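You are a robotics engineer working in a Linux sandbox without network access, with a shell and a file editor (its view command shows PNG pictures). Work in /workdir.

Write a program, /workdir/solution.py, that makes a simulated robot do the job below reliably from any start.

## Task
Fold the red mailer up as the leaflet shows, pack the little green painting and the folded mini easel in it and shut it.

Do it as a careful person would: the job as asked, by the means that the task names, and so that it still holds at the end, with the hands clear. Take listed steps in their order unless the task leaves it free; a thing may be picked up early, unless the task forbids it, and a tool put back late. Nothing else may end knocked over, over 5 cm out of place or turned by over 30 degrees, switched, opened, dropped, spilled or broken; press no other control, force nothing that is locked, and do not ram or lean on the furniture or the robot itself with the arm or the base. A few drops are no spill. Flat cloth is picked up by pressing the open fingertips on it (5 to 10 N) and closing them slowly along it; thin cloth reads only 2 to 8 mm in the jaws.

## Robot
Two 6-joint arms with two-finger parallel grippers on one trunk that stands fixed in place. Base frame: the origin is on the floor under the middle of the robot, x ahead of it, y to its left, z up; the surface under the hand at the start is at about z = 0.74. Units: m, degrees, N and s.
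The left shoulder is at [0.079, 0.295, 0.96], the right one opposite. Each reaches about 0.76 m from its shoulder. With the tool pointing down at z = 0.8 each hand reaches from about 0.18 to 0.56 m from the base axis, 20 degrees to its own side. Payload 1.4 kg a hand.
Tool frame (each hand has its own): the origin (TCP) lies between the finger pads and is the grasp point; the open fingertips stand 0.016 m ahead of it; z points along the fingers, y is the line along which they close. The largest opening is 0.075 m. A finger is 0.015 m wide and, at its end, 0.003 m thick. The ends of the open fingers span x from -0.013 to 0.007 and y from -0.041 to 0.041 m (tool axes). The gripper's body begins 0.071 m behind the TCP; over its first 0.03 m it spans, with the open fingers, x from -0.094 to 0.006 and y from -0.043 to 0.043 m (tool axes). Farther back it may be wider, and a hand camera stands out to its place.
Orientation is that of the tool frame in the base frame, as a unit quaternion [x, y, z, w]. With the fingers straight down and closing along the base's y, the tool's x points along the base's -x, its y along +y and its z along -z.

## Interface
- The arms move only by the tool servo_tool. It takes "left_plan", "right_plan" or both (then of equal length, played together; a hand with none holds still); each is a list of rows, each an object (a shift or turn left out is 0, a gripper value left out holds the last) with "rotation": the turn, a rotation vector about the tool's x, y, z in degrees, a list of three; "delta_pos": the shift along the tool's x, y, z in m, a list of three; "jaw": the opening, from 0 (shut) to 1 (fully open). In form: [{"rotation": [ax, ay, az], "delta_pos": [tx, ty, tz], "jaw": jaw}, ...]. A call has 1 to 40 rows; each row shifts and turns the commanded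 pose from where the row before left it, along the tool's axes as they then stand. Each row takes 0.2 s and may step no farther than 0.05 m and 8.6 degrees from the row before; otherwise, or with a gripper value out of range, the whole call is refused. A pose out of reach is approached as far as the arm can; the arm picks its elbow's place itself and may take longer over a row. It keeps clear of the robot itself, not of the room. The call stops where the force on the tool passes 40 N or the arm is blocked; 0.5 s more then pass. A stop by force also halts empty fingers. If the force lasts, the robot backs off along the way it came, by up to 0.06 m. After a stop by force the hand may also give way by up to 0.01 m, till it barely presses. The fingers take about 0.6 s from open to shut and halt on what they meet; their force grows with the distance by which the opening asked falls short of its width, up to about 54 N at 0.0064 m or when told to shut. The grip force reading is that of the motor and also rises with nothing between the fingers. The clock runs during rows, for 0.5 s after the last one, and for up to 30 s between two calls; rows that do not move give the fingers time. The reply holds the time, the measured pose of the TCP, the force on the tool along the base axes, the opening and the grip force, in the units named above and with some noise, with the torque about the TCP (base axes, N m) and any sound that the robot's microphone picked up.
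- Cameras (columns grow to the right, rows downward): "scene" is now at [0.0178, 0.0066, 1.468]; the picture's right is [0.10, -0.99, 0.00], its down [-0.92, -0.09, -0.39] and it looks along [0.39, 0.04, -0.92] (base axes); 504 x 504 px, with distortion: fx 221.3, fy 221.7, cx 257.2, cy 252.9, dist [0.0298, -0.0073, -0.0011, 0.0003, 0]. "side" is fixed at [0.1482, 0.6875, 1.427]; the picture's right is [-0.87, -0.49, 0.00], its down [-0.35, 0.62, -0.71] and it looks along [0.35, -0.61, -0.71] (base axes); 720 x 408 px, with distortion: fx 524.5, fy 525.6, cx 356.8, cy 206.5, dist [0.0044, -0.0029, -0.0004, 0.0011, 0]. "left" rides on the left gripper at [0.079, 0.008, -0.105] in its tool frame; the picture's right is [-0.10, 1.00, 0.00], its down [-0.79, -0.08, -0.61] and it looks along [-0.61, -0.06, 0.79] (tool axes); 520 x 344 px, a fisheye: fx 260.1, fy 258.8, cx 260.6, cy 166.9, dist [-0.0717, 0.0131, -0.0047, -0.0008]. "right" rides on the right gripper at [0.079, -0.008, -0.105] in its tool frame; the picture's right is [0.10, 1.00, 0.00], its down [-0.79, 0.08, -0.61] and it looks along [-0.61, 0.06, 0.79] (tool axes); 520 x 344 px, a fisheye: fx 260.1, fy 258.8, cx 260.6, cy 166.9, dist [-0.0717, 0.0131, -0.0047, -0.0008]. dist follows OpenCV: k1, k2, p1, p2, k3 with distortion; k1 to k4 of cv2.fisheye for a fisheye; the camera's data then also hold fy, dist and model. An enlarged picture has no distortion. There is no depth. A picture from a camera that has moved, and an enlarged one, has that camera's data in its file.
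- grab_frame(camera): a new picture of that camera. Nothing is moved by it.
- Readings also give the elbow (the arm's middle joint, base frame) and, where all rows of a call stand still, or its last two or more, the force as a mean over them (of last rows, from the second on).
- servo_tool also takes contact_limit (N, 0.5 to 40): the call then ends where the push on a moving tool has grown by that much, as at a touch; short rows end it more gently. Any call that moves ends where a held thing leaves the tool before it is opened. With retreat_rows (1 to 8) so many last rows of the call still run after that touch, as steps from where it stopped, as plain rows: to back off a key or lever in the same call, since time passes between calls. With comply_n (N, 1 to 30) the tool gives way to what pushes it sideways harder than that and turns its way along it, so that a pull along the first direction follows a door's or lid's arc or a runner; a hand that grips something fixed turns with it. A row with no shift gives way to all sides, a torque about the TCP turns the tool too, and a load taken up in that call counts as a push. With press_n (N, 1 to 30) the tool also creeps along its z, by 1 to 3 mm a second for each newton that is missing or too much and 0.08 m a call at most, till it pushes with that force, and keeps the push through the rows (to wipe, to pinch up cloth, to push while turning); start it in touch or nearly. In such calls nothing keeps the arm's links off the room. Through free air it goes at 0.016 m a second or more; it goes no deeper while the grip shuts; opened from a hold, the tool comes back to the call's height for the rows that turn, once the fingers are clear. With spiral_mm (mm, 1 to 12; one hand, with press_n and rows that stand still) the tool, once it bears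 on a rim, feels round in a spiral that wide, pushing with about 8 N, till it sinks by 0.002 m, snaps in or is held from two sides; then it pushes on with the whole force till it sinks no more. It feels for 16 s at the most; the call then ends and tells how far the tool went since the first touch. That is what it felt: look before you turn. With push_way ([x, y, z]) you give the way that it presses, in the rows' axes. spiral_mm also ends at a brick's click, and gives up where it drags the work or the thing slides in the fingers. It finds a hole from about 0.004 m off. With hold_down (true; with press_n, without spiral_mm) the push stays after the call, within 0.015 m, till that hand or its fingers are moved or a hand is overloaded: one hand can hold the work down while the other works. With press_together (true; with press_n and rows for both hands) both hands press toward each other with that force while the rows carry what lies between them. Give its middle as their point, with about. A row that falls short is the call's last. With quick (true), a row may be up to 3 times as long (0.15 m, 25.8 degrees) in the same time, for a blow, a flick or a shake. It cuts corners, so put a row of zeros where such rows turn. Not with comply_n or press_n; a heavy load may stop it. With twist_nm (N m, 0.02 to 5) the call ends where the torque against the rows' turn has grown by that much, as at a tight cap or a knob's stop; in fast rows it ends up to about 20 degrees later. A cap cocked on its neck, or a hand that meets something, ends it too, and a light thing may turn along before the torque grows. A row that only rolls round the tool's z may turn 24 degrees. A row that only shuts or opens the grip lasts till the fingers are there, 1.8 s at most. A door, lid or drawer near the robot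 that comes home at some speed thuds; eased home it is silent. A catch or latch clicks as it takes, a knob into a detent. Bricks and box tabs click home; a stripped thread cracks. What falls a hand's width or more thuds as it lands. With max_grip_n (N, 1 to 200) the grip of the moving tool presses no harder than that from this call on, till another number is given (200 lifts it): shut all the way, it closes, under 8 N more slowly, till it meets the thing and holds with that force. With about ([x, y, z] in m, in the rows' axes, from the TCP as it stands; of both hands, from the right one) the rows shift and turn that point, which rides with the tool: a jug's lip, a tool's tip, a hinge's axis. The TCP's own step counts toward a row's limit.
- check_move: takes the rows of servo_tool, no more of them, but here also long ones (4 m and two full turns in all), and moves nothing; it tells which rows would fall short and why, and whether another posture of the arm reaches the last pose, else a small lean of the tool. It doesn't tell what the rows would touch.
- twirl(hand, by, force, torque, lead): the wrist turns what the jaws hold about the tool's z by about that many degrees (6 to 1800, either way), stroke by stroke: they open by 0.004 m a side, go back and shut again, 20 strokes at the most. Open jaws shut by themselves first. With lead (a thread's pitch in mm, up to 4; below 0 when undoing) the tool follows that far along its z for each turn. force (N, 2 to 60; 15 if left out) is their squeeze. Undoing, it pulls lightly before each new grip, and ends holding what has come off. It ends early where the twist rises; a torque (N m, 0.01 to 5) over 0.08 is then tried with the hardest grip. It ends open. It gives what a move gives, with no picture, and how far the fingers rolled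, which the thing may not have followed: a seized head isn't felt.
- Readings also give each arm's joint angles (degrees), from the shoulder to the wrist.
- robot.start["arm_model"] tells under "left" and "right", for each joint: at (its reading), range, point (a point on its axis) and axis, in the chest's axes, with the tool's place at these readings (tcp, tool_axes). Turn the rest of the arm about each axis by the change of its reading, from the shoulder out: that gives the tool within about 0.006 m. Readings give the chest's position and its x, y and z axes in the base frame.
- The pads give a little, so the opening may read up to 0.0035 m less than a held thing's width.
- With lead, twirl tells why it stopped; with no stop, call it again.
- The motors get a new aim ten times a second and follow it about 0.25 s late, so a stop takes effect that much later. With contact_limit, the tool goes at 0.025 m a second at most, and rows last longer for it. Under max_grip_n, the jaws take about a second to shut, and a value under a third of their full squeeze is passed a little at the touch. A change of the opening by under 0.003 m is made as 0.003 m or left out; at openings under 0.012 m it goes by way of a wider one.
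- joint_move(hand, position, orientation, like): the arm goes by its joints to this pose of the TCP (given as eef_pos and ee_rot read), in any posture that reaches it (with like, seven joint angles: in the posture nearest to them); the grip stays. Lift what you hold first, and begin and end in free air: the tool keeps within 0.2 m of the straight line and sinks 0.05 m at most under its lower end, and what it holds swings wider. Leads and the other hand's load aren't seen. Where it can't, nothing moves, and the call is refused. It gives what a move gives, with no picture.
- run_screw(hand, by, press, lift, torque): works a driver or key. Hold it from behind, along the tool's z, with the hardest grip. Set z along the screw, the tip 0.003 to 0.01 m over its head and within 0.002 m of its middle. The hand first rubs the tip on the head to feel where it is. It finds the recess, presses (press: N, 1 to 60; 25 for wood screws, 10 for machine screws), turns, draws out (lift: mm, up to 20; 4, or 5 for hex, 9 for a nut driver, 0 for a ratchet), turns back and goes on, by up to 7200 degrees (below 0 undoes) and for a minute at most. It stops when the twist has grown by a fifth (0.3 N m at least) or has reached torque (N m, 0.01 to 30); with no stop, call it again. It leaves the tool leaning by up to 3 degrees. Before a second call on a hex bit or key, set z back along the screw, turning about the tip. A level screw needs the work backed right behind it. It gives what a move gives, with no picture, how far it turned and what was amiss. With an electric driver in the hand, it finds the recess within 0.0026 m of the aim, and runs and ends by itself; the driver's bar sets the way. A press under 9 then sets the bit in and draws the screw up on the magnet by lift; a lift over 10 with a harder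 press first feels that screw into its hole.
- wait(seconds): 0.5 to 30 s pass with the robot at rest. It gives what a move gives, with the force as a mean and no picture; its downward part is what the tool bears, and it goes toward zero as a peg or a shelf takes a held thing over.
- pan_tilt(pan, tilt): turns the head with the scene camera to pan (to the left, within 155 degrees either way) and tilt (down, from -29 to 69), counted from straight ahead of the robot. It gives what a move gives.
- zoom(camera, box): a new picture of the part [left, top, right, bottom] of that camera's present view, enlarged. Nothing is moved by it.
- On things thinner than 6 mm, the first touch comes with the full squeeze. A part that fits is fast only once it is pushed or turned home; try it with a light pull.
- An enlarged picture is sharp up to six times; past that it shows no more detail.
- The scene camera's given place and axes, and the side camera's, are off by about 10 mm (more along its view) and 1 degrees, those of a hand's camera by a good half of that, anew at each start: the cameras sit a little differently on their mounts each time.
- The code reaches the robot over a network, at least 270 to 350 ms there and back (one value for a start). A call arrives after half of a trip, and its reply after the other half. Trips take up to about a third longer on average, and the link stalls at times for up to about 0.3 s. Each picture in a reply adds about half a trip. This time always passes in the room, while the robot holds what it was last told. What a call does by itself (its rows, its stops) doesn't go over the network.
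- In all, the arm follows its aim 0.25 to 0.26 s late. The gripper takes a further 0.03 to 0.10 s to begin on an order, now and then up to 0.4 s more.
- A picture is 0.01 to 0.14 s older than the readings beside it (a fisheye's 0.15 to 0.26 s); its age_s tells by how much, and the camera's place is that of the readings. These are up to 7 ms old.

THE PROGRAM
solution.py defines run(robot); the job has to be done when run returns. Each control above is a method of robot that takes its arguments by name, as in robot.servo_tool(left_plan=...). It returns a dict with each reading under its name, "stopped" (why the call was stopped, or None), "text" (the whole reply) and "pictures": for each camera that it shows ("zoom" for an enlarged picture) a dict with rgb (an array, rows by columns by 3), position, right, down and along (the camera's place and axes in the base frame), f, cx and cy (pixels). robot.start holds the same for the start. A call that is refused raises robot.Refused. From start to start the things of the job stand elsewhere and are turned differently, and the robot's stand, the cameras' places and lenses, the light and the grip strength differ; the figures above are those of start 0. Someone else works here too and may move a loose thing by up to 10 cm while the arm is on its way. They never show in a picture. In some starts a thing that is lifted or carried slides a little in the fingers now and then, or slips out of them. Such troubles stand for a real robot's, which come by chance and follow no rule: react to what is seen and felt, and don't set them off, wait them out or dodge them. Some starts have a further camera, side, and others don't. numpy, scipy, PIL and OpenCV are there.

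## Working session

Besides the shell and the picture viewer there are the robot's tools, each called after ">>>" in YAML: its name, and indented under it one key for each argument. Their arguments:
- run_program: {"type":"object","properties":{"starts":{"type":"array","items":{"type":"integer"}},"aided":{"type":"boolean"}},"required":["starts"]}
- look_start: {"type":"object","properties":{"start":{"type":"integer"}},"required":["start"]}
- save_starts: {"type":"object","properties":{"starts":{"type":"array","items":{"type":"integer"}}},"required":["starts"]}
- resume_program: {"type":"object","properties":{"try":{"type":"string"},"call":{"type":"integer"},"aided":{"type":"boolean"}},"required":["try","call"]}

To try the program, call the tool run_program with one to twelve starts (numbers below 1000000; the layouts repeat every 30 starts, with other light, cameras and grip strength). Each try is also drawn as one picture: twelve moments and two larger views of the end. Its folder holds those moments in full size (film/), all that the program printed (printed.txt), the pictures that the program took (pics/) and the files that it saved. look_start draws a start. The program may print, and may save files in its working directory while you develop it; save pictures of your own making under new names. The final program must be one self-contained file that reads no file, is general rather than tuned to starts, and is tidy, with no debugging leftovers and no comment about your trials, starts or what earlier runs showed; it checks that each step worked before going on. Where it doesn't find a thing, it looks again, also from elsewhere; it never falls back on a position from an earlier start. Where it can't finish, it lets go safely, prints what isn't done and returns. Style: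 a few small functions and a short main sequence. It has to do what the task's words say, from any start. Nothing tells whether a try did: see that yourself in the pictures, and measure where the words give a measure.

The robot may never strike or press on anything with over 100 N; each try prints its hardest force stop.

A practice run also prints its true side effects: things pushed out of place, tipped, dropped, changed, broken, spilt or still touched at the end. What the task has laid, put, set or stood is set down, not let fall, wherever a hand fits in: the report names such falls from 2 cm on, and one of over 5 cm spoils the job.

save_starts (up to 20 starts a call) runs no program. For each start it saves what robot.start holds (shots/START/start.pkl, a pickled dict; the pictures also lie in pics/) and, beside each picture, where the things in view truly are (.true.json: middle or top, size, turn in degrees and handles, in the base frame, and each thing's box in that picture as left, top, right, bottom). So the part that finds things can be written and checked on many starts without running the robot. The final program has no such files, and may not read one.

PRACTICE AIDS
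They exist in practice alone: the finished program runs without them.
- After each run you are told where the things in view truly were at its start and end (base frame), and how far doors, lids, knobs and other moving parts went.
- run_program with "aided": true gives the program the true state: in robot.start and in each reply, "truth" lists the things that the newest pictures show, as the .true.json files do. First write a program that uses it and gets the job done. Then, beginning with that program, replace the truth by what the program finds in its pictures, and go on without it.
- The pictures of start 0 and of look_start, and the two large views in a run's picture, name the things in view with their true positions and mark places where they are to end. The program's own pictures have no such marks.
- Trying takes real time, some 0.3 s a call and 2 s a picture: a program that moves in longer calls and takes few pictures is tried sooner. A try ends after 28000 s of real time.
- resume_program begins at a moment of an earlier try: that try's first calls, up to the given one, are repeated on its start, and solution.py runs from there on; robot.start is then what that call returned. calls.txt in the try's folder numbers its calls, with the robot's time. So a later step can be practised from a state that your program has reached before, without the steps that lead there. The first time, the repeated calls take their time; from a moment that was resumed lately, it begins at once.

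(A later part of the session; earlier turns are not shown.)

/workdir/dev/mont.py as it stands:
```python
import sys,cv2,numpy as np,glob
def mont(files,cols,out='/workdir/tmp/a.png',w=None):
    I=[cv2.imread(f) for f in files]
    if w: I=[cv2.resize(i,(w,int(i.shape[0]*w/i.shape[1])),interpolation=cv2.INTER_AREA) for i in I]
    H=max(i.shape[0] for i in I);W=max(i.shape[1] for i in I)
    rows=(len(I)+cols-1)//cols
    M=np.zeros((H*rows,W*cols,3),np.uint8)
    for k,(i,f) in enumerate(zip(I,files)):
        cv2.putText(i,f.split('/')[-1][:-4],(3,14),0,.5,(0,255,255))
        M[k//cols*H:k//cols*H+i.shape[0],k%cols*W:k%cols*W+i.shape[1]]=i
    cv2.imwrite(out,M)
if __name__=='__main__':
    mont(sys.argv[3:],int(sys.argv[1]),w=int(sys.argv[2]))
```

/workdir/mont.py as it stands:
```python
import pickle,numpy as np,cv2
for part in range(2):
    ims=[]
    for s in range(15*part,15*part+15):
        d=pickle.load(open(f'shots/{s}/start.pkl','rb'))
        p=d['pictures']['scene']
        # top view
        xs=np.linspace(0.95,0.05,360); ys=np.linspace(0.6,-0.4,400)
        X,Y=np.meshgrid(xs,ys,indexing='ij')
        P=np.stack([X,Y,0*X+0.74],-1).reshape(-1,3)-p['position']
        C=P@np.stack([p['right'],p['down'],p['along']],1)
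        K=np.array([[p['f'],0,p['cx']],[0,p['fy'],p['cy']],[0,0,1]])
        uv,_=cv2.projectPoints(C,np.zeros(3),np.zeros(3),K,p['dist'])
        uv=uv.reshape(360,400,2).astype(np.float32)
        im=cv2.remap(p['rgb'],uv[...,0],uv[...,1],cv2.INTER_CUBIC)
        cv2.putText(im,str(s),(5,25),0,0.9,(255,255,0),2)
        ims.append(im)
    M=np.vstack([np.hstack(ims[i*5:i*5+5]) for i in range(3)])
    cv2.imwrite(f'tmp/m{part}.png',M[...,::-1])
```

```bash
cd /workdir && cat dev/sim.py; cat mk last
```

```text
"""Own rough physics model with the robot's interface."""
import mujoco, pickle, numpy as np, cv2, copy, collections
from scipy.spatial import ConvexHull
for f in ('a_geo','b_arm','c_model'): exec(open(f'/workdir/src/{f}.py').read())
np.set_printoptions(precision=1,suppress=True,linewidth=200)
def S(a): return ' '.join('%.6g'%x for x in np.ravel(a))
LIMIT={'front':95,'back':95,'lid':120,'flap':175,'ear':175,'wing':175,'outer':95,'top':100,'inner':100}
LEN={'front':170,'back':170,'lid':155,'flap':145,'ear':54,'wing':101,'outer':113,'top':107,'inner':107}
def finger_parts():
    sec=lambda z,t,x0:[(x,y,z) for x in (x0,6) for y in (0,t)]
    L=[(16,.8,-4.5),(15,1.8,-6),(-14,6.5,-35),(-33,14,-54),(-46,21,-76),(-52,22,-94),(-68,22,-94)]
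    return [np.array(sum((sec(*L[i]) for i in ii),[]),float) for ii in ((0,1,2),(2,3),(3,4),(4,5,6))]
class Sim:
    class Refused(Exception): pass
    def __init__(s,box=(380,0,-90),angles={},seed=0,err=0.,my=1.0,mu=.9,items=True,verbose=True):
        rng=np.random.default_rng(seed);s.verbose=verbose
        st=pickle.load(open('/workdir/shots/14/start.pkl','rb'));s.st=st
        s.arms={h:Arm(h,st) for h in ('left','right')};s.meshes={}
        def mesh(name,V,attr,col):
            V=np.array(V,float);s.meshes[name]=(V,ConvexHull(V).simplices,col);return f'<geom name="{name}" type="mesh" mesh="{name}" {attr}/>'
        def cyl(a,b,r):
            R=axes(np.subtract(b,a),[.3,.5,.1]);t=np.arange(0,360,36);c=np.c_[cos(t),sin(t),0*t]@R.T*r;return np.vstack([c+a,c+b])
        def cub(lo,hi): return [(x,y,z) for x in (lo[0],hi[0]) for y in (lo[1],hi[1]) for z in (lo[2],hi[2])]
        X='';act='';eq=''
        for h,a in s.arms.items():
            bit=2 if h=='left' else 4;c=f'contype="{bit}" conaffinity="{9+6-bit}" priority="1" friction="{mu}" mass="0.02"'
            H=h[0].upper();off=rng.normal(size=3)*err*[1,1,.5]
            X+=f'<body pos="{S(off/1000)}" gravcomp="1">'
            for i in range(6):
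                k=np.degrees(STIFFNESS[i])/1000
                X+=f'<body gravcomp="1"><inertial pos="{S(a.points[i]/1000)}" mass=".2" diaginertia="1e-3 1e-3 1e-3"/><joint name="{h}{i}" pos="{S(a.points[i]/1000)}" axis="{S(a.axes[i])}" damping="{k*.06}" armature="{k*.0005}" frictionloss="{k*np.radians(FRICTION_LAG[i]+.04)*rng.uniform(1-.2*err,1+.2*err)}"/>'
                act+=f'<position joint="{h}{i}" kp="{k*(1-.1*(err>0))}"/>'
                if i in (1,2,3,4): X+=mesh(f'{H}.link{i}',cyl(a.points[i],a.points[i+1],32),c,(200,200,200) if i<3 else (80,80,80))
            T=a.tool;q=Rotation.from_matrix(T[:3,:3]).as_quat()[[3,0,1,2]]
            X+=f'<body name="{h}" gravcomp="1" pos="{S(T[:3,3]/1000)}" quat="{S(q)}">'
            g=(90,90,90);y=8*-a.side
            X+=mesh(H+'.plate',cub((-94,-40,-90),(6,40,-68)),c,g)+mesh(H+'.motor',cyl((-44,0,-90),(-44,0,-195),29),c,g)+mesh(H+'.stalk',cub((-20,-7,-128),(80,7,-114)),c,g)+mesh(H+'.cam',cub((72,y-14,-132),(104,y+14,-100)),c,g)
            for k,n in ((1,'a'),(-1,'b')):
                X+=f'<body gravcomp="1"><joint name="{h}{n}" type="slide" axis="0 {k} 0" range="0 .0375" damping="400" armature="5"/>'+''.join(mesh(f'{H}.{n}{i}',V*[1,k,1],c,(60,70,110) if k>0 else (70,70,70)) for i,V in enumerate(finger_parts()))+'</body>'
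            act+=f'<position joint="{h}a" kp="34000" forcerange="-108 108"/>';eq+=f'<joint joint1="{h}a" joint2="{h}b" solref=".004 1" solimp=".99 .999 .001"/>'
            X+='</body>'*8
        def panel(n):
            p=PANELS[n];o=p.outline.copy()
            if n=='base': o=o*[87/88.2,1]
            x=mesh(n,np.vstack([np.c_[o,np.full(len(o),z)] for z in (.05,CARD-.05)]),'contype="8" conaffinity="9" density="160" friction=".4"',(215,70,60))
            if p.parent:
                x=f'<body name="{n}"><joint name="{n}" pos="{S(np.r_[p.pivot,CARD/2]/1000)}" axis="{p.outward[1]} {-p.outward[0]} 0" range="0 {LIMIT[n.split()[-1]]}" damping="{LEN[n.split()[-1]]*3e-5}" armature="2e-5" stiffness="1" solreflimit=".004 1"/>'+x
            return x+''.join(panel(c) for c in PANELS if PANELS[c].parent==n)+'</body>'
        X+=f'<body name="base" pos="{box[0]/1000} {box[1]/1000} .74" euler="0 0 {box[2]}"><freejoint name="box"/>'+panel('base')
        for side,k in (('right',1),('left',-1)): eq+=f'<connect name="{side}" body1="{side} inner" body2="base" anchor="{k*.213} 0 .0014" active="false" solref=".01 1"/>'
        if items:
            for n,sz,p in (('painting',(26,37.5,8.5),(.33,-.33)),('easel',(24,45,9),(.5,-.33))):
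                X+=f'<body name="{n}" pos="{S(p)} {.74+sz[2]/1000}"><freejoint/>'+mesh(n,cub(-np.array(sz),sz),'contype="8" conaffinity="9" mass=".025" friction=".5"',(150,190,60))+'</body>'
        xml=f'''<mujoco><option timestep=".002" integrator="implicitfast" cone="elliptic" impratio="10" noslip_iterations="3"/><default><geom solref=".004 1" solimp=".99 .999 .001"/></default>
        <asset>{''.join(f'<mesh name="{n}" vertex="{S(v[0]/1000)}"/>' for n,v in s.meshes.items())}</asset>
        <worldbody><geom name="table" type="plane" size="1 1 1" pos="0 0 .74" friction=".4"/>{X}</worldbody><actuator>{act}</actuator><equality>{eq}</equality></mujoco>'''
        s.m=m=mujoco.MjModel.from_xml_string(xml);s.d=d=mujoco.MjData(m)
        for side,k in (('right',1),('left',-1)): m.eq(side).data[3:6]=[k*.0814,0,.0014]
        s.jid=np.array([m.joint(n).id for n in CREASES]);s.qa=m.jnt_qposadr[s.jid]
        s.My=np.array([LEN[n.split()[-1]] for n in CREASES])*1e-3*my;s.rest=np.array([angles.get(n,0.) for n in CREASES],float);d.qpos[s.qa]=np.radians(s.rest)
        s.cmd={h:a.chain(a.zero)[0] for h,a in s.arms.items()};s.qc={h:a.zero.copy() for h,a in s.arms.items()};s.jaw={h:1. for h in s.arms}
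        for i,h in enumerate(s.arms):
            d.ctrl[7*i+6]=.0375
            for n in 'ab': d.joint(h+n).qpos=.0375
        s.touch={};s.frames=[];s.sounds=[];s.creases();mujoco.mj_forward(m,d);s.start=dict(st,**s.reply())
    def creases(s):
        th=np.degrees(s.d.qpos[s.qa]);r=np.maximum(s.rest,(th-11.5)/1.77)
        s.rest=r=np.minimum(r,(th+6.9)/(1-.6*.77))
        s.m.jnt_stiffness[s.jid]=s.My/np.radians(11.5+.77*r);s.m.qpos_spring[s.qa]=np.radians(r)
    def body(s,n): b=s.d.body(n);return pose(b.xmat.reshape(3,3),b.xpos*1000)
    def angles(s): return dict(zip(CREASES,np.degrees(s.d.qpos[s.qa])))
    def advance(s,T,target=None):
        d,m=s.d,s.m;a=d.ctrl.copy();n=int(round(T/.01));f=np.zeros(6)
        for i in range(n):
            if target is not None: d.ctrl[:]=a+(target-a)*(i+1)/n
            s.creases();mujoco.mj_step(m,d,5)
            if i%5==4:
                acc=collections.defaultdict(float)
                for j,(g1,g2) in enumerate(d.contact.geom):
                    if m.geom_priority[g1] or m.geom_priority[g2]:
                        mujoco.mj_contactForce(m,d,j,f);acc['|'.join(sorted([m.geom(g1).name,m.geom(g2).name]))]+=np.linalg.norm(f[:3])
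                for k,v in acc.items(): s.touch[k]=max(s.touch.get(k,0),v)
                for side,k in (('right',1),('left',-1)):
                    e=m.eq(side).id
                    if not d.eq_active[e] and np.linalg.norm(apply(inverse(s.body('base'))@s.body(side+' inner'),[k*213,0,1.4])-[k*81.4,0,1.4])<2: d.eq_active[e]=1;s.sounds.append('click')
    def reply(s):
        r={'t':s.d.time,'stopped':None,'text':' '.join(s.sounds)};s.sounds=[]
        for h,a in s.arms.items():
            q=a.zero+np.degrees([s.d.joint(f'{h}{i}').qpos[0] for i in range(6)]);T,A,P=a.chain(q)
            J=np.vstack([np.cross(A,T[:3,3]-P).T/1000,A.T]);i=7*(h=='right')
            r.update({h+'_eef_pos':T[:3,3]/1000,h+'_ee_rot':Rotation.from_matrix(T[:3,:3]).as_quat(),h+'_joint angles':np.insert(q,2,0),h+'_finger_gap':2*s.d.joint(h+'a').qpos[0],h+'_force':-np.linalg.lstsq(J.T,s.d.actuator_force[i:i+6],rcond=1e-3)[0][:3]})
        return r
    def wait(s,seconds): s.advance(seconds);return s.reply()
    def gap(s):
        t=np.linspace(0,1,9)[:,None];r=np.repeat([62,62,50,50],9);B=[]
        for h,a in s.arms.items():
            P=a.chain(s.qc[h])[2];B.append(np.vstack([P[i]*(1-t)+P[i+1]*t for i in (1,2,3,4)]))
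        return (np.linalg.norm(B[0][:,None]-B[1][None],axis=2)-r[:,None]-r[None]).min()
    def servo_tool(s,left_plan=None,right_plan=None,max_grip_n=None):
        plans={h:p for h,p in (('left',left_plan),('right',right_plan)) if p}
        for k in range(max(map(len,plans.values()))):
            c=s.d.ctrl.copy()
            for h,p in plans.items():
                r=p[k];a=s.arms[h];i=7*(h=='right')
                if max_grip_n: s.m.actuator_forcerange[i+6]=np.array([-2,2])*min(54,max_grip_n)
                assert np.linalg.norm(r['delta_pos'])<=.05 and np.linalg.norm(r['rotation'])<=8.6,r
                s.cmd[h]=s.cmd[h]@pose(spin(r['rotation']),np.array(r['delta_pos'])*1000);s.qc[h],ok=a.solve(s.cmd[h],s.qc[h])
                mg=np.minimum(s.qc[h]-a.limits[0],a.limits[1]-s.qc[h])
                if mg.min()<6: key=f'!{h}J{mg.argmin()+1}';s.touch[key]=max(s.touch.get(key,0),6-mg.min())
                c[i:i+6]=np.radians(s.qc[h]-a.zero);c[i+6]=r['jaw']*.0375-.003*(r['jaw']==0)
            g=s.gap()
            if g<10: s.touch['!arms']=max(s.touch.get('!arms',0),10-g)
            s.advance(.2,c)
        s.advance(.3);return s.reply()
    def state(s):
        B=s.body('base');sh=lambda n:''.join(w[0] for w in n.split()) if ' ' in n else n
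        return 'box %.0f %.0f %.0f y%.0f t%.0f '%(*B[:2,3],B[2,3]-740,np.degrees(np.arctan2(B[1,0],B[0,0])),np.degrees(np.arccos(min(1,B[2,2]))))+' '.join('%s=%.0f'%(sh(n),a) for n,a in s.angles().items() if abs(a)>2)
    def note(s,tag,draw=True):
        if s.verbose: print(f'{tag}: {s.state()} ::',' '.join('%s=%.0f'%(k.replace(' ','_'),v) for k,v in sorted(s.touch.items()) if v>.3))
        s.touch={}
        if draw and s.verbose: s.frames.append((tag,s.d.xpos.copy(),s.d.xmat.copy()))
    def draw(s,fr,eye,at,W=440,H=340,f=900):
        tag,xp,xm=fr;R=axes(np.subtract(at,eye),np.cross(np.subtract(at,eye),UP));C=inverse(pose(R,eye))
        img=np.full((H,W,3),(150,185,155),'u1');Z=np.zeros((H,W))
        for n,(V,F,col) in s.meshes.items():
            b=s.m.geom(n).bodyid[0];P=apply(C@pose(xm[b].reshape(3,3),xp[b]*1000),V)
            if n[2:] in('link1','link2') or P[:,2].min()<30: continue
            uv=P[:,:2]/P[:,2:]*f+[W/2,H/2]
            for t in F:
                lo=np.maximum(uv[t].min(0).astype(int),0);hi=np.minimum(uv[t].max(0).astype(int)+2,[W,H])
                if (hi<=lo).any(): continue
                N=unit(np.cross(P[t[1]]-P[t[0]],P[t[2]]-P[t[0]]));dd=N@P[t[0]]
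                if abs(dd)<1: continue
                mk=np.zeros((hi-lo)[::-1],'u1');cv2.fillConvexPoly(mk,((uv[t]-lo)*16).astype('i4'),1,shift=4)
                yy,xx=np.mgrid[lo[1]:hi[1],lo[0]:hi[0]];iz=np.minimum(((xx-W/2)/f*N[0]+(yy-H/2)/f*N[1]+N[2])/dd,1/P[t,2].min())
                z=Z[lo[1]:hi[1],lo[0]:hi[0]];k=(mk>0)&(iz>z);z[k]=iz[k]
                img[lo[1]:hi[1],lo[0]:hi[0]][k]=np.clip(np.array(col)*(.7+.45*np.sign(dd)*(N@unit([.5,.7,.5])))*(1+.08*(len(n)%3-1)),0,255)
        cv2.putText(img,tag,(4,14),0,.5,(0,0,0));return img
    def film(s,pick=None,eye=(-450,-250,420),at=(0,0,40),cols=4,W=380,H=290,f=620):
        fr=s.frames if pick is None else [s.frames[i] for i in pick] if not isinstance(pick,slice) else s.frames[pick]
        c=s.body('base')[:3,3];im=[s.draw(x,c+eye,c+at,W,H,f) for x in fr];im+=[im[0]*0]*(-len(im)%cols)
        cv2.imwrite('/workdir/tmp/a.png',np.vstack([np.hstack(im[i:i+cols]) for i in range(0,len(im),cols)])[...,::-1])
#!/bin/sh
cd /workdir; cat dev/base.py dev/vis0.py dev/cal0.py dev/rig0.py dev/rig1.py "$@" > solution.py
#!/bin/sh
# last N [cols] [width]
d=$(ls -d /workdir/runs/* | tail -1); python3 /workdir/dev/mont.py ${2:-3} ${3:-0} $(ls $d/pics/*.png | tail -$1); grep wait $d/calls.txt | tail -4
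```

```bash
cd /workdir && rm -f log.pkl; du -sh runs tmp; df -h . | tail -1; cat dev/base.py dev/vis0.py dev/cal0.py dev/rig0.py dev/rig1.py dev/e8.py dev/e9.py
```

```text
243M	runs
41M	tmp
/dev/vda        252G  1.8G   80G   3% /
import numpy as np, cv2, pickle, time
from scipy.spatial.transform import Rotation as Rot
np.set_printoptions(precision=4,suppress=True,linewidth=200)
HANDS=('left','right')
def unit(v):
    v=np.asarray(v,float);return v/np.linalg.norm(v)
def rotv(w):
    return cv2.Rodrigues(np.asarray(w,float))[0]
def logr(R):
    return Rot.from_matrix(R).as_rotvec()
def turn(axis,deg):
    return rotv(unit(axis)*np.radians(deg))
def pose(R=np.eye(3),p=(0,0,0)):
    T=np.eye(4);T[:3,:3]=R;T[:3,3]=p;return T
def inv(T):
    return pose(T[:3,:3].T,-T[:3,:3].T@T[:3,3])
def apply(T,P):
    return np.asarray(P,float)@T[:3,:3].T+T[:3,3]
def frame(z,x):
    z=unit(z);x=np.array(x,float);x=unit(x-z*(x@z))
    return np.stack([x,np.cross(z,x),z],1)
class Kin:
    def __init__(s,m,chest=(0,0,0.96)):
        k=[0,1,3,4,5,6]
        s.q0=np.radians(np.array(m['at'])[k]);s.lim=np.radians(np.array(m['range'])[k])
        s.pt=np.array(m['point'])[k]+chest;s.ax=np.array([unit(a) for a in np.array(m['axis'])[k]])
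        s.T0=pose(Rot.from_matrix(np.array(m['tool_axes']).T).as_matrix(),np.array(m['tcp'])+chest)
    def chain(s,q):
        R=np.eye(3);p=np.zeros(3);A=[];P=[]
        for a,c,d in zip(s.ax,s.pt,q-s.q0):
            A.append(R@a);P.append(R@c+p)
            r=rotv(a*d);p=p+R@(c-r@c);R=R@r
        return pose(R,p)@s.T0,np.array(A),np.array(P)
    def fk(s,q): return s.chain(q)[0]
    def jac(s,q):
        T,A,P=s.chain(q)
        return T,np.vstack([np.cross(A,T[:3,3]-P).T,A.T])
    def ik(s,G,q=None,n=40):
        q=np.radians([0,30,120,30,90,0.]) if q is None else q.copy()
        for i in range(n):
            T,J=s.jac(q)
            e=np.r_[G[:3,3]-T[:3,3],0.2*logr(G[:3,:3]@T[:3,:3].T)]
            if np.abs(e).max()<2e-5:break
            J[3:]*=0.2
            d=np.linalg.solve(J.T@J+1e-5*np.eye(6),J.T@e)
            q=np.clip(q+d*min(1,0.4/np.abs(d).max()),s.lim[:,0],s.lim[:,1])
        return q,np.linalg.norm(e)
def read_pose(r,h):
    return pose(Rot.from_quat(r[h+'_ee_rot']).as_matrix(),r[h+'_eef_pos'])
def read_q(r,h):
    return np.radians(np.array(r[h+'_joint angles'])[[0,1,3,4,5,6]])
def cam_pose(p):
    return pose(Rot.from_matrix(np.stack([p['right'],p['down'],p['along']],1)).as_matrix(),p['position'])
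def project(p,C):
    C=np.atleast_2d(C);z=np.maximum(C[:,2],1e-3);x=C[:,0]/z;y=C[:,1]/z;r2=x*x+y*y
    k=p.get('dist')
    if p.get('model')=='fisheye':
        r=np.sqrt(r2)+1e-12;t=np.arctan(r);t2=t*t
        g=t*(1+t2*(k[0]+t2*(k[1]+t2*(k[2]+t2*k[3]))))/r;x,y=x*g,y*g
    elif k is not None:
        g=1+r2*(k[0]+r2*(k[1]+r2*k[4]))
        x,y=x*g+2*k[2]*x*y+k[3]*(r2+2*x*x),y*g+k[2]*(r2+2*y*y)+2*k[3]*x*y
    return np.stack([x*p['f']+p['cx'],y*p.get('fy',p['f'])+p['cy']],1)
def rays(p,uv):
    uv=np.asarray(uv,float).reshape(-1,1,2)
    K=np.array([[p['f'],0,p['cx']],[0,p.get('fy',p['f']),p['cy']],[0,0,1]])
    if p.get('model')=='fisheye': n=cv2.fisheye.undistortPoints(uv,K,np.array(p['dist']))
    else: n=cv2.undistortPoints(uv,K,np.array(p.get('dist',np.zeros(5))))
    n=n.reshape(-1,2);return np.c_[n,np.ones(len(n))]
def truth_of(r):
    t=r.get('truth') or []
    if isinstance(t,dict): t=t.get('things',t)
    return {x['name']:x for x in t}
def true_box(T):
    m=T['red mailer'];return pose(turn([0,0,1],m['yaw']),[m['centre'][0],m['centre'][1],0.74])
from scipy.optimize import least_squares
HALF=[(0,278),(50.5,278),(58.9,276.3),(66.1,271.6),(70.8,264.4),(72.5,256),(72.5,225),(77.5,225),(77.5,218),(127,201),(127,165),(117,148),(106,134),(92,122),(77.5,117),
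 (85,113.5),(112,112),(137,98),(137,63),(134,59.5),(137,57.3),(147.2,57.3),(147.2,53.5),(210.5,50.5),(210.5,-50.5),(147.2,-53.5),(147.2,-57.3),(137,-57.3),(134,-59.5),(137,-63),(137,-98),(112,-112),(85,-113.5),(85,-115.5),(10.5,-115.5),(7.4,-108),(0,-105)]
def outline(half=HALF,gap=4):
    H=np.array(half,float);V=np.vstack([H,H[-2::-1]*[-1,1]]);P=[];N=[];I=[]
    for k,(a,b) in enumerate(zip(V[:-1],V[1:])):
        L=np.linalg.norm(b-a)
        if L<7.5: continue
        t=(b-a)/L
        for s in np.linspace(3,L-3,max(1,int(L/gap))): P.append([*(a+t*s),0]);N.append([-t[1],t[0],0]);I.append(min(k,len(V)-2-k))
    return np.array(P)/1000,np.array(N),np.array(I)
def redness(rgb):
    f=rgb.astype(np.float32);return (f[...,0]-f[...,1])
def sample(img,uv):
    return cv2.remap(img,uv[...,0].astype('f4'),uv[...,1].astype('f4'),cv2.INTER_LINEAR,borderMode=cv2.BORDER_REPLICATE)
def edge_matches(pic,C,reach,O):
    P,N,I=O;P=P.copy()
    facing=np.sum((C[:3,3]-P)*N,1)>0
    P[:,2]=np.where(facing,0.0,0.0028)
    W=inv(C);uv=project(pic,apply(W,P));t=project(pic,apply(W,P+1e-4*np.cross(N,[0,0,1])))-uv
    n=np.stack([t[:,1],-t[:,0]],1);n/=np.linalg.norm(n,axis=1)[:,None]+1e-12
    n*=np.sign(np.sum(n*(project(pic,apply(W,P+1e-4*N))-uv),1))[:,None]
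    s=np.arange(-reach-3,reach+3.01,0.5)
    rgb=pic['rgb'].astype('f4');H,Wd=rgb.shape[:2]
    c=sample(rgb,uv[:,None]+n[:,None]*s[None,:,None])
    r=(c[...,0]-c[...,1])/(c[...,0]+c[...,1]+10)
    d=r[:,4:-8]-r[:,8:-4];k=d.argmax(1);i=np.arange(len(k))
    inn=r[i,k];out=r[i,k+12]
    seg=r[i[:,None],k[:,None]+np.arange(13)]
    off=s[k]+0.5*(np.clip((seg-out[:,None])/(inn-out+1e-6)[:,None],0,1).sum(1)-0.5)
    ok=(inn>0.25)&(out<0.08)&(c[i,k+12,1]>1.35*c[i,k,1])&(uv[:,0]>4)&(uv[:,0]<Wd-5)&(uv[:,1]>4)&(uv[:,1]<H-5)&(apply(W,P)[:,2]>0.02)
    return P[ok],(uv+n*off[:,None])[ok],n[ok],I[ok],N[ok]
def wiggle(x): return pose(rotv(x[3:6]),x[:3])
def fit_cam(pic,C,O=outline()):
    for reach in (30,20,10,5,3):
        P,uv,n,I,N=edge_matches(pic,C,reach,O)
        f=lambda x:np.sum((project(pic,apply(inv(C@wiggle(x)),P))-uv)*n,1)
        s=least_squares(lambda x:np.r_[f(x),x*10],np.zeros(6),loss='soft_l1',f_scale=reach/10)
        C=C@wiggle(s.x)
    return C,s.fun[:-6],(P,uv,n,I,N)
TIPS=np.array([[.0052,-.0385,.0155],[.0052,.0385,.0155]])
def find_tips(pics,X):
    """Pixel of each open fingertip: the end of the region that is dark in every picture."""
    p=pics[0];S=np.stack([q['rgb'].max(2) for q in pics]).astype('f4')
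    m=np.median(S,0);out=[]
    for t in TIPS:
        uv=project(p,apply(inv(X),[t,t+[-.004,0,-.02]]));d=unit(uv[0]-uv[1])
        g=np.mgrid[-40:40:.25,-40:40:.25][::-1].transpose(1,2,0)+uv[0]
        w=sample(m,g);lo,hi=np.percentile(w,2),np.percentile(w,60)
        n,lab,st,_=cv2.connectedComponentsWithStats((w<(lo+hi)/2).astype('u1'))
        P=g[lab==1+st[1:,4].argmax()];s=P@d
        out.append(P[s>s.max()-1.5].mean(0))
    return np.array(out)
def calibrate(kin,X,shots,B):
    """shots: (q, pic, C in box frame)"""
    tips=find_tips([s[1] for s in shots],X)
    def res(x):
        M=X@wiggle(x[:6]);o=[]
        for q,pic,C in shots:
            T=inv(B)@wiggle(np.r_[x[12:15],0,0,0])@kin.fk(q+x[6:12]);S=C@inv(M)
            o+=[(S[:3,3]-T[:3,3])*1000,np.degrees(logr(S[:3,:3]@T[:3,:3].T))*4]
        o.append((project(shots[0][1],apply(inv(M),TIPS))-tips).ravel())
        return np.concatenate(o+[x*np.r_[150,150,80,[60]*3,[25]*6,[200]*3]])
    s=least_squares(res,np.zeros(15))
    print('cal',s.x[:3]*1000,np.degrees(s.x[3:12]).round(1),s.x[12:]*1000,'rms',s.fun[:-19].std().round(2),'tips',s.fun[-19:-15].round(1))
    return X@wiggle(s.x[:6]),s.x[6:12],s.x[12:]
class Rig:
    def __init__(s,robot):
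        s.robot=robot;s.last=robot.start
        s.kin={h:Kin(robot.start['arm_model'][h]) for h in HANDS}
        s.cmd={h:read_pose(s.last,h) for h in HANDS}
    def jump(s,h,G):
        s.last=s.robot.joint_move(hand=h,position=G[:3,3].tolist(),orientation=Rot.from_matrix(G[:3,:3]).as_quat().tolist())
        s.cmd[h]=G.copy()
    def move(s,goals,step=0.03,deg=8,jaw={},hold=0,**kw):
        goals={h:(g if isinstance(g,list) else [g]) for h,g in goals.items()}
        rows={h:[] for h in goals}
        for k in range(max(map(len,goals.values()))):
            seg={h:(s.cmd[h],g[min(k,len(g)-1)]) for h,g in goals.items()}
            n=max(max(np.linalg.norm(b[:3,3]-a[:3,3])/step,np.degrees(np.linalg.norm(logr(a[:3,:3].T@b[:3,:3])))/deg) for a,b in seg.values())
            n=max(1,int(np.ceil(n-1e-6)))
            for h,(a,b) in seg.items():
                w=logr(a[:3,:3].T@b[:3,:3])/n
                for i in range(n):
                    R=a[:3,:3]@rotv(w*i)
                    row={'delta_pos':(R.T@(b[:3,3]-a[:3,3])/n).tolist(),'rotation':np.degrees(w).tolist()}
                    if h in jaw: row['jaw']=jaw[h]
                    rows[h].append(row)
                s.cmd[h]=b.copy()
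        for h in rows: rows[h]+=[{'delta_pos':[0,0,0]}]*hold
        N=len(next(iter(rows.values())))
        for i in range(0,N,40):
            s.last=s.robot.servo_tool(**{h+'_plan':r[i:i+40] for h,r in rows.items()},**kw)
            if 'out of reach' in s.last['text']: raise RuntimeError([l for l in s.last['text'].split('\n') if 'reach' in l])
            if s.last['stopped']:
                print('STOP',s.last['stopped'])
                for h in rows: s.cmd[h]=read_pose(s.last,h)
                break
        with open('log.pkl','ab') as f: pickle.dump((dict(s.cmd),s.last),f)
        return s.last
SIGN={'left':-1,'right':1}
def tool(at,z,x,point=(0,0,16)):
    R=frame(z,x);return pose(R,(np.asarray(at,float)-R@np.asarray(point,float))/1000)
def lerp(a,b,t):
    return pose(a[:3,:3]@rotv(t*logr(a[:3,:3].T@b[:3,:3])),a[:3,3]*(1-t)+b[:3,3]*t)
def cs(a): return np.cos(np.radians(a)),np.sin(np.radians(a))
class Rig1(Rig):
    def __init__(s,robot):
        s.robot=robot;s.last=robot.start
        if robot.start['t']>0:
            import glob
            f=min(glob.glob('/workdir/tmp/st_*.pkl'),key=lambda f:abs(float(f.split('_')[1])-s.last['t'])+1000*abs(float(f.split('_')[2][:-4])-s.last['right_eef_pos'][0]))
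            s.__dict__.update(pickle.load(open(f,'rb')))
            s.kin={h:Kin(s.model[h]) for h in HANDS};s.resumed=True
        else:
            Rig.__init__(s,robot);s.model=robot.start['arm_model'];s.resumed=False
            s.X={h:inv(read_pose(s.last,h))@cam_pose(s.last['pictures'][h]) for h in HANDS}
            s.M=dict(s.X);s.dq={h:np.zeros(6) for h in HANDS};s.db={h:np.zeros(3) for h in HANDS}
            s.B=true_box(truth_of(robot.start));s.sc=robot.start['pictures']['scene']
    def key(s): return '/workdir/tmp/st_%s_%s.pkl'%(s.last['t'],s.last['right_eef_pos'][0])
    def save(s,tag=''):
        s.last=s.robot.wait(seconds=0.5)
        pickle.dump({k:v for k,v in s.__dict__.items() if k not in('robot','kin')},open(s.key(),'wb'));print('SAVED',tag,s.last['t'])
    def to_cmd(s,h,G):
        G,F=G if isinstance(G,tuple) else (G,None)
        q,e=s.kin[h].ik(pose(p=-s.db[h])@s.B@G)
        if e>1e-3: print('IK',h,round(e,3),np.degrees(q).round(),G[:3,3]*1000)
        if F is not None:
            T,J=s.kin[h].jac(q);F=s.B[:3,:3]@np.array(F,float)
            q=q+J.T@np.r_[F,np.cross(T[:3,2]*.016,F)]/[450,330,330,20,18,10]
        return s.kin[h].fk(q-s.dq[h])
    def to_box(s,h,T):
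        q,_=s.kin[h].ik(T,read_q(s.last,h))
        return inv(s.B)@pose(p=s.db[h])@s.kin[h].fk(q+s.dq[h])
    def at(s,h): return s.to_box(h,read_pose(s.last,h))
    def tip(s,h,pt=(0,0,16)): return (apply(s.at(h),np.array(pt)/1000)*1000).round(1)
    def go(s,h,G,jaw=None,**kw):
        G=G if isinstance(G,list) else [G]
        return s.move({h:[s.to_cmd(h,x) for x in G]},jaw={} if jaw is None else {h:jaw},**kw)
    def go2(s,goals,**kw):
        return s.move({h:[s.to_cmd(h,x) for x in (G if isinstance(G,list) else [G])] for h,G in goals.items()},**kw)
    def jaw(s,h,v,**kw):
        s.last=s.robot.servo_tool(**{h+'_plan':[{'jaw':v}]},**kw);return s.last[h+'_finger_gap']
    def park(s,*hs):
        s.move({h:pose(frame([0,0,-1],[-1,0,0]),[0.3,-0.33*SIGN[h],0.97]) for h in hs},step=.045)
    def calib(s):
        s.park(*HANDS)
        for h in HANDS:
            k=SIGN[h];shots=[]
            for at,z,x in (([70,0,120],[0,0,-1],[0,-1,0]),([0,80,110],[-.5,.3,-1],[0,-1,0]),([20,0,120],[0,.1,-1],[1,-.3,0]),([60,40,110],[-.5,0,-1],[-1,-1,0]),([0,-30,120],[-.3,.3,-1],[1,.6,0]),([40,70,110],[0,.2,-1],[.5,-1,0])):
                m=np.array([k,1,1]);s.go(h,tool(at*m,z*m,x*m),step=.045,hold=2)
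                pic=s.robot.grab_frame(camera=h)['pictures'][h]
                q,_=s.kin[h].ik(cam_pose(pic)@inv(s.X[h]),read_q(s.last,h))
                C,res,_=fit_cam(pic,inv(s.B)@cam_pose(pic))
                if len(res)>80 and np.median(np.abs(res))<.4: shots.append((q,pic,C))
                else: print('bad shot',len(res))
            s.M[h],s.dq[h],s.db[h]=calibrate(s.kin[h],s.X[h],shots,s.B)
            s.park(h)
    def look(s,tag='',cam='side',at=(0,40,30),r=0.2,update=False):
        p=s.sc if cam=='scene' else s.side
        C=apply(inv(cam_pose(p))@s.B,[np.array(at)/1000]);c=project(p,C)[0];w=r*p['f']/C[0,2];hh=w*(1 if cam=='scene' else .57)
        R=s.robot.zoom(camera=cam,box=[c[0]-w,c[1]-hh,c[0]+w,c[1]+hh]);return s.show(tag,R,update)
    def show(s,tag,R=None,update=False):
        T=truth_of(R or s.last);o={''.join(w[0] for w in n.split()[2:]):t['now'] for n,t in sorted(T.items()) if 'now' in t}
        b=''
        if 'red mailer' in T:
            D=inv(s.B)@true_box(T);b='box %.0f %.0f yaw %.0f tilt %s'%(*D[:2,3]*1000,np.degrees(logr(D[:3,:3])[2]),T['red mailer']['tilt'])
            if update: s.B=true_box(T)
        tag and print(tag,b,' '.join('%s=%.0f'%kv for kv in o.items() if abs(kv[1])>0.5));return o
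def arm_balls(kin,q):
    P=kin.chain(q)[2];t=np.linspace(0,1,9)[:,None]
    return np.vstack([P[i]*(1-t)+P[i+1]*t for i in (1,2,3,4)]),np.repeat([.062,.062,.05,.05],9)
def arm_gap(g):
    (a,r),(b,_)=[arm_balls(g.kin[h],g.kin[h].ik(g.cmd[h])[0]) for h in HANDS]
    return (np.linalg.norm(a[:,None]-b[None],axis=2)-r[:,None]-r[None]).min()
_move=Rig.move
def _m(s,*a,**k):
    r=_move(s,*a,**k);d=arm_gap(s)
    if d<.012: print('IK gap',round(d*1000),[s.cmd[h][:3,3] for h in HANDS])
    return r
Rig.move=_m
def run(robot):
    g=Rig1(robot)
    PT=(3,-3,16)
    rep=lambda t:g.show(f"{t} {g.tip('right',PT)} {g.last['right_force']}")
    u=45;e=115.5;h=56.5
    L=lambda z,u=-10,v=30:tool([u,v,z],[.8,0,-1],[0,-1,0])
    R=lambda v,z,t=0:tool([u,-v,z],[0,cs(t)[1],-cs(t)[0]],[1,0,0],PT)
    g.go2({'left':L(30),'right':R(e+6,40,-8)},jaw={'left':0,'right':0});g.go('left',[L(5),(L(2),[0,0,-22])],step=.006)
    g.look('a','scene',(0,-30,0),.12,update=True)
    A=lambda a,r,t=5:R(h+r*cs(a)[0],r*cs(a)[1],t)
    for t0 in (-4,-2,-7):
        g.go('right',[R(e+5,6,t0),(R(e+5,0,t0),[0,0,-7]),(R(e,0,t0),[0,12,-7])],step=.004);rep('pre')
        robot.zoom(camera='right',box=[235,120,285,170])
        g.go('right',[(A(a,e-h,t0-.45*a),[0,7*cs(a)[0],-7*cs(a)[1]]) for a in range(5,51,5)],step=.008);o=rep('arc')
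        robot.zoom(camera='right',box=[235,120,285,170])
        if o['fw']>35: break
        g.go('right',[A(45,e-h+15,-8),R(e+10,25)])
    else: return
    g.go('right',[A(45,e-h+15,-8),A(15,e-h+12,10)]);o=rep('rel')
    g.go('left',[L(15),L(15,-70),L(5,-70),(L(2,-70),[0,0,-20])],step=.02)
    g.go('right',[A(6,e-h+8,25),A(8,52,25)]+[A(a,48,25) for a in (20,35,50,65)]+[A(a,48,15) for a in (80,95,110,130,150)],step=.01);o=rep('in')
    g.go('right',[A(a,48,15) for a in (130,110,90,70,50)],step=.02);o=rep('back')
    P=lambda z,v=-60:tool([30,v,z],[0,0,-1],[1,0,0])
    g.go('left',L(40,-70));g.park('left')
    g.go('right',[A(55,100,0),P(90,-66)],jaw=.6);g.go('right',P(35,-63));g.jaw('right',0);g.go('right',P(35,-56.5));rep('grip')
    g.save()
    for z in (65,105):
        g.go('right',P(z),step=.01,hold=3);robot.grab_frame(camera='side')
        for at in ((0,130,0),(0,-50,0)):
            R_=robot.zoom(camera='scene',box=[170,190,270,280] if at[1]>0 else [140,270,300,330])
            print(z,{k[11:]:(t.get('now',t.get('tilt')),round(t['centre'][2]*1000-740)) for k,t in truth_of(R_).items() if 'red' in k and 'centre' in t and 'left' not in k})
def run(robot):
    g=Rig1(robot)
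    PT=(3,-3,16)
    rep=lambda t:g.show(f"{t} t={g.last['t']} {g.tip('right',PT)} {g.last['right_force']}")
    u=45;e=115.5;h=56.5
    L=lambda z,u=-50,v=30:tool([u,v,z],[.8,0,-1],[0,-1,0])
    R=lambda v,z,t=0:tool([u,-v,z],[-.3,cs(t)[1],-cs(t)[0]],[1,0,0],PT)
    A=lambda a,r,t=15:R(h+r*cs(a)[0],r*cs(a)[1],t)
    g.jaw('right',.5);g.go('right',[R(70,90),R(130,70)]);g.jaw('right',0)
    g.look('a','scene',(0,-30,0),.12,update=True)
    g.go('left',L(80),step=.045);g.go('left',[L(5),(L(2),[0,0,-22])],step=.01)
    g.go('right',[A(15,70),A(25,48)]);rep('in')
    def w(t): g.last=robot.wait(seconds=t)
    for dwell in (0,0,0,10,30,90):
        g.go('right',[A(a,48) for a in (50,70,85,93)],step=.01)
        for i in range(0,dwell,30): w(min(30,dwell))
        rep('held %d'%dwell)
        g.go('right',[A(a,48) for a in (70,50,35)],step=.02);rep(' rel');w(5);rep(' +5')
    w(30);rep('+35')
    g.go('right',[A(30,80,0),A(70,80,0),A(110,70,0),A(100,45,0)]+[A(a,45,0) for a in (80,60,40,20,8)]);rep('flat')
    g.go('right',[A(a,45,0) for a in (20,40,60,80,100)]);rep('rel');w(5);rep('+5')
    g.go('right',A(100,100,0));g.save()
```

View /workdir/start0/pics/000_side.png

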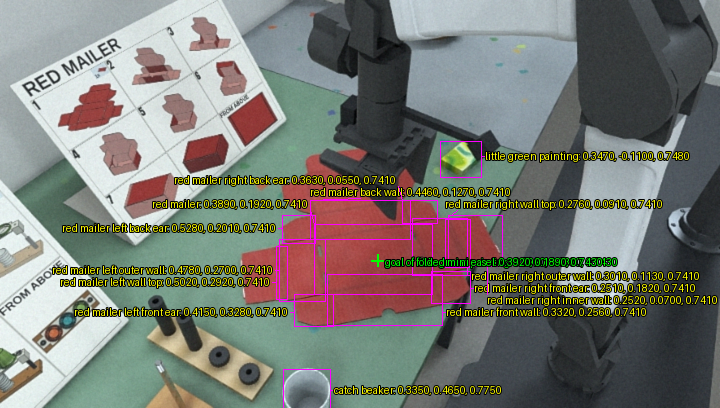

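```bash
cd /workdir && ls runs; ls runs/001*/pics runs/002*/pics | head -40; cat runs/001*/calls.txt | head -20
```

```text
003_start0
004_start14
005_start29
006_start29
007_start29
008_start29
009_start14
010_start14
011_start14
012_start14
013_start14
014_start14
015_start14
016_start14
017_start14
018_start14
019_start14
020_start14
021_start14
022_start14
023_start14
024_start14
025_start14
026_start14
026_start44
026_start74
027_start14
028_start14
029_start14
030_start14
031_start14
032_start14ls: cannot access 'runs/001*/pics': No such file or directory
ls: cannot access 'runs/002*/pics': No such file or directory
cat: 'runs/001*/calls.txt': No such file or directory
```

```bash
cd /workdir && ls runs/003*/pics runs/004*/pics | head -60; python3 dev/mont.py 3 500 $(ls runs/003*/pics/*zoom*.png | head -6)
```

```text
runs/003_start0/pics:
000_left.json
000_left.png
000_right.json
000_right.png
000_scene.json
000_scene.png
000_side.json
000_side.png
003_scene.json
003_scene.png
004_zoom.json
004_zoom.png
005_zoom.json
005_zoom.png
006_zoom.json
006_zoom.png
007_zoom.json
007_zoom.png
008_zoom.json
008_zoom.png
009_zoom.json
009_zoom.png
010_zoom.json
010_zoom.png
013_zoom.json
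013_zoom.png

runs/004_start14/pics:
000_left.json
000_left.png
000_right.json
000_right.png
000_scene.json
000_scene.png
000_side.json
000_side.png
015_scene.json
015_scene.png
020_zoom.json
020_zoom.png
023_right.json
023_right.png
029_zoom.json
029_zoom.png
031_right.json
031_right.png
```

View /workdir/tmp/a.png

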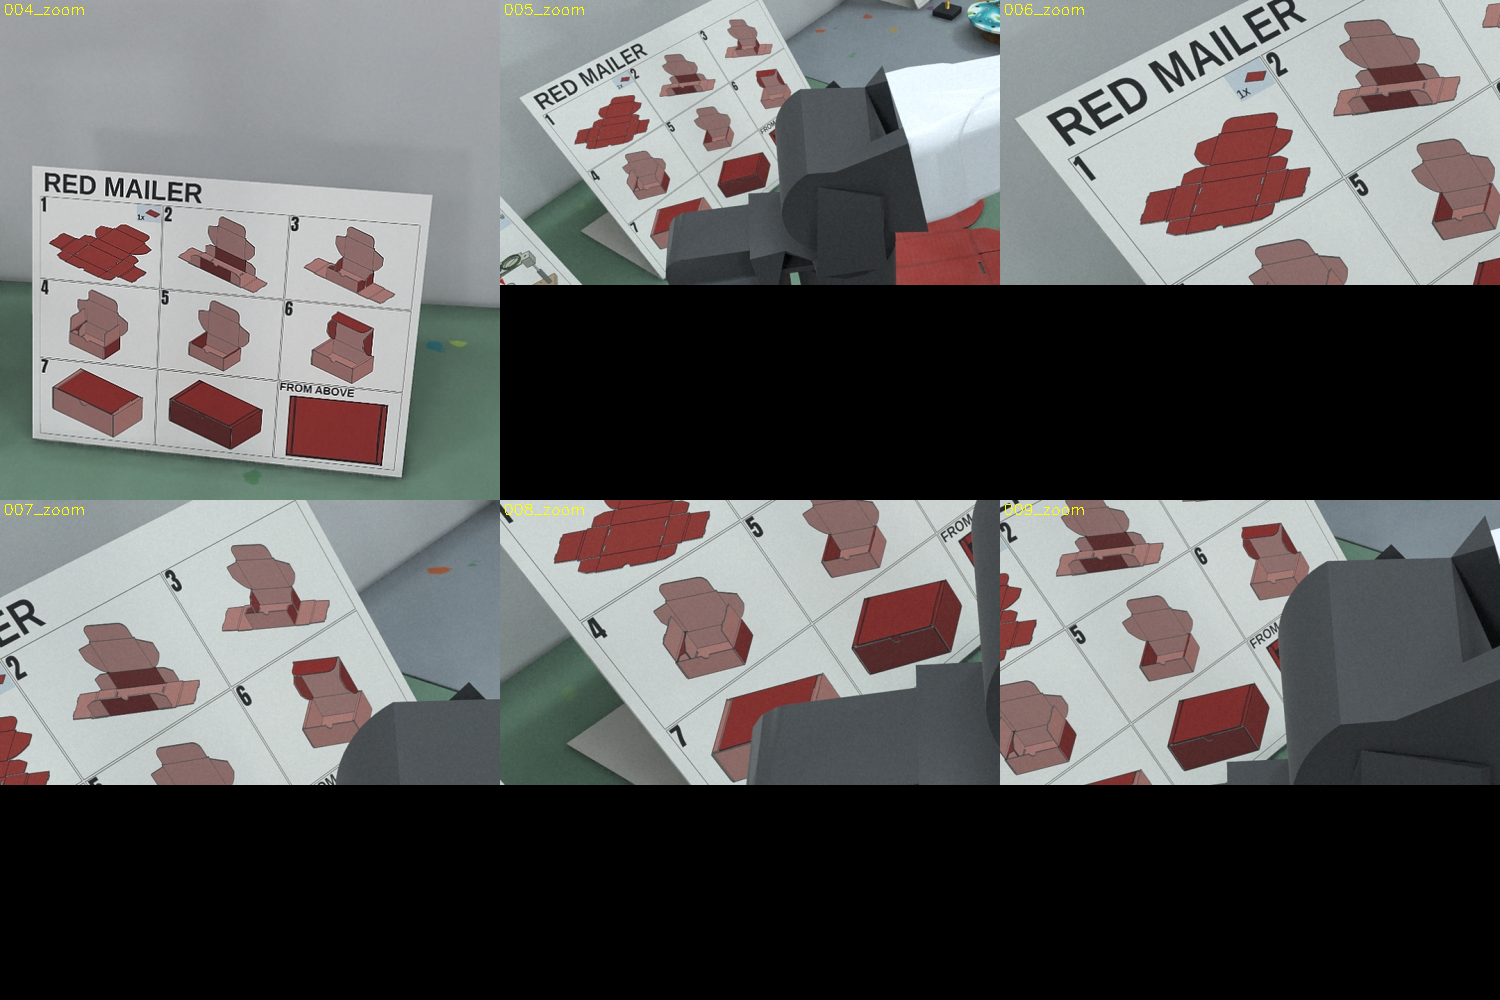

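```bash
cd /workdir && grep -h -i -o "[^.]*reach[^.]*\." runs/*/printed.txt | sort | uniq -c | head; grep -h STOP runs/*/printed.txt | sort | uniq -c | head; head -c 1500 runs/032*/calls.txt; python3 - <<'E'
import pickle
s=pickle.load(open('/workdir/shots/14/start.pkl','rb'))
print(s.keys()); print(s['arm_model']['right']['range'])
for k,p in s['pictures'].items(): print(k,{a:b for a,b in p.items() if a!='rgb'})
st=pickle.load(open('/workdir/tmp/st_58.0_0.3015.pkl','rb'));print(st.keys(),st['dq'],st['db'],st['B'])
E
cat shots/14/pics/000_scene.true.json | python3 -c "
import json,sys
for t in json.load(sys.stdin): print(t)" | cut -c1-330 | head -20
```

```text
      2     if 'out of reach' in s.
      1 0 degrees)', 'right hand out of reach, approached as far as the arm can: row 14 (row 14: the arm would meet the other arm; short by 0.
      1 RuntimeError: ['left hand out of reach, approached as far as the arm can: row 14 (row 14: the arm would meet the other arm; short by 0.
      1 RuntimeError: ['right hand out of reach, approached as far as the arm can: row 13 (row 13: the arm would meet the other arm; short by 0.
      1 STOP stopped in row 2 (right hand): the force on the tool passed its limit at 52 N (the readings are from after the stop); the commanded pose is now the measured one
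      1 STOP stopped in row 3 (right hand): the force on the tool passed its limit at 44 N (the readings are from after the stop); the commanded pose is now the measured one
      1 STOP stopped in row 6 (right hand): the force on the tool passed its limit at 41 N (the readings are from after the stop); the commanded pose is now the measured one
      1 STOP stopped in row 9 (right hand): the force on the tool passed its limit at 40 N (the readings are from after the stop); the commanded pose is now the measured one
1 1.5 s servo_tool
2 4.2 s servo_tool
3 4.5 s grab_frame
4 6.8 s servo_tool
5 7.1 s grab_frame
6 10.8 s servo_tool
7 11.2 s grab_frame
8 15.7 s servo_tool
9 16.1 s grab_frame
10 21.7 s servo_tool
11 22.1 s grab_frame
12 25.9 s servo_tool
13 26.2 s grab_frame
14 29.1 s servo_tool
15 31.8 s servo_tool
16 32.1 s grab_frame
17 34.3 s servo_tool
18 34.7 s grab_frame
19 38.4 s servo_tool
20 38.8 s grab_frame
21 43.3 s servo_tool
22 43.6 s grab_frame
23 49.3 s servo_tool
24 49.6 s grab_frame
25 53.5 s servo_tool
26 53.8 s grab_frame
27 56.6 s servo_tool
28 58.0 s wait
29 61.4 s servo_tool
30 64.7 s servo_tool
31 65.0 s zoom
32 70.5 s servo_tool
33 70.9 s zoom
34 74.2 s servo_tool
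35 74.6 s zoom
36 76.5 s servo_tool
37 80.7 s servo_tool
38 81.1 s zoom
39 84.4 s servo_tool
40 84.8 s zoom
41 86.8 s servo_tool
42 89.5 s servo_tool
43 94.8 s servo_tool
44 96.7 s servo_tool
45 98.2 s servo_tool
46 100.7 s servo_tool
47 102.4 s servo_tool
48 103.6 s servo_tool
49 104.9 s servo_tool
50 106.0 s servo_tool
51 107.3 s wait
52 108.7 s servo_tool
53 110.8 s servo_tool
54 112.0 s servo_tool
55 112.4 s zoom
56 115.1 s servo_tool
57 118.5 s servo_tool
58 120.4 s servo_tool
59 122.9 s servo_tool
60 124.4 s servo_tool
61 130.3 s wait
62 132.6 s servo_tool
63 134.1 s servo_tool
64 140.0 s wait
65 142.2 s servo_tool
66 143.8 s servo_tool
67 149.6 s wait
68 151.9 s servo_tool
69 162.7 s wait
70 164.2 s servo_tool
71 170.1 s wait
72 172.4 s servo_tool
73 203.3 s wait
74 204.8 s servo_tool
75 210.7 s waitdict_keys(['stopped', 'text', 't', 'left_eef_pos', 'left_ee_rot', 'left_force', 'left_moment', 'left_finger_gap', 'left_grip_force', 'left_joint angles', 'left_elbow', 'right_eef_pos', 'right_ee_rot', 'right_force', 'right_moment', 'right_finger_gap', 'right_grip_force', 'right_joint angles', 'right_elbow', 'chest position', 'chest axes', 'head pan, tilt', 'pictures', 'arm_model'])
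[[-148.0, 173.0], [-88.0, 118.0], [0.0, 0.0], [2.0, 175.0], [-88.0, 88.0], [2.0, 178.0], [-118.0, 118.0]]
scene {'position': array([ 0.028 , -0.0201,  1.4789]), 'right': array([-0.2616, -0.9652,  0.    ]), 'down': array([-0.8197,  0.2222, -0.528 ]), 'along': array([ 0.5096, -0.1381, -0.8493]), 'f': 251.5, 'cx': 257.2, 'cy': 252.9, 'fy': 251.9, 'dist': array([ 0.0298, -0.0073, -0.0011,  0.0003,  0.    ]), 'model': 'radial', 'age_s': 0.022}
right {'position': array([ 0.2783, -0.2485,  1.056 ]), 'right': array([-0.1063,  0.9943,  0.0075]), 'down': array([0.7812, 0.0789, 0.6193]), 'along': array([ 0.6151,  0.0717, -0.7851]), 'f': 260.1, 'cx': 260.6, 'cy': 166.9, 'fy': 258.8, 'dist': array([-0.0717,  0.0131, -0.0047, -0.0008]), 'model': 'fisheye', 'age_s': 0.176}
left {'position': array([0.2887, 0.4676, 1.0537]), 'right': array([0.0873, 0.9961, 0.0112]), 'down': array([ 0.784 , -0.0756,  0.6162]), 'along': array([ 0.6146, -0.0449, -0.7876]), 'f': 260.1, 'cx': 260.6, 'cy': 166.9, 'fy': 258.8, 'dist': array([-0.0717,  0.0131, -0.0047, -0.0008]), 'model': 'fisheye', 'age_s': 0.215}
side {'position': array([0.4813, 0.6044, 1.591 ]), 'right': array([-0.9997,  0.0262,  0.    ]), 'down': array([ 0.0196,  0.7477, -0.6638]), 'along': array([-0.0174, -0.6635, -0.7479]), 'f': 549.7, 'cx': 356.8, 'cy': 206.5, 'fy': 551.0, 'dist': array([ 0.0044, -0.0029, -0.0004,  0.0011,  0.    ]), 'model': 'radial', 'age_s': 0.099}
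dict_keys(['last', 'cmd', 'model', 'resumed', 'X', 'M', 'dq', 'db', 'B', 'sc', 'side']) {'left': array([0.00433553, 0.00050742, 0.00258997, 0.0029811 , 0.03602743,
       0.02867828]), 'right': array([ 0.01583617,  0.01291735, -0.00633597,  0.04925238,  0.04305201,
       -0.0731777 ])} {'left': array([-0.00040508, -0.00250322,  0.00042356]), 'right': array([ 0.01083771,  0.00306264, -0.00020699])} [[-0.1391731   0.99026807  0.          0.397     ]
 [-0.99026807 -0.1391731   0.          0.016     ]
 [ 0.          0.          1.          0.74      ]
 [ 0.          0.          0.          1.        ]]
time_s
things
```

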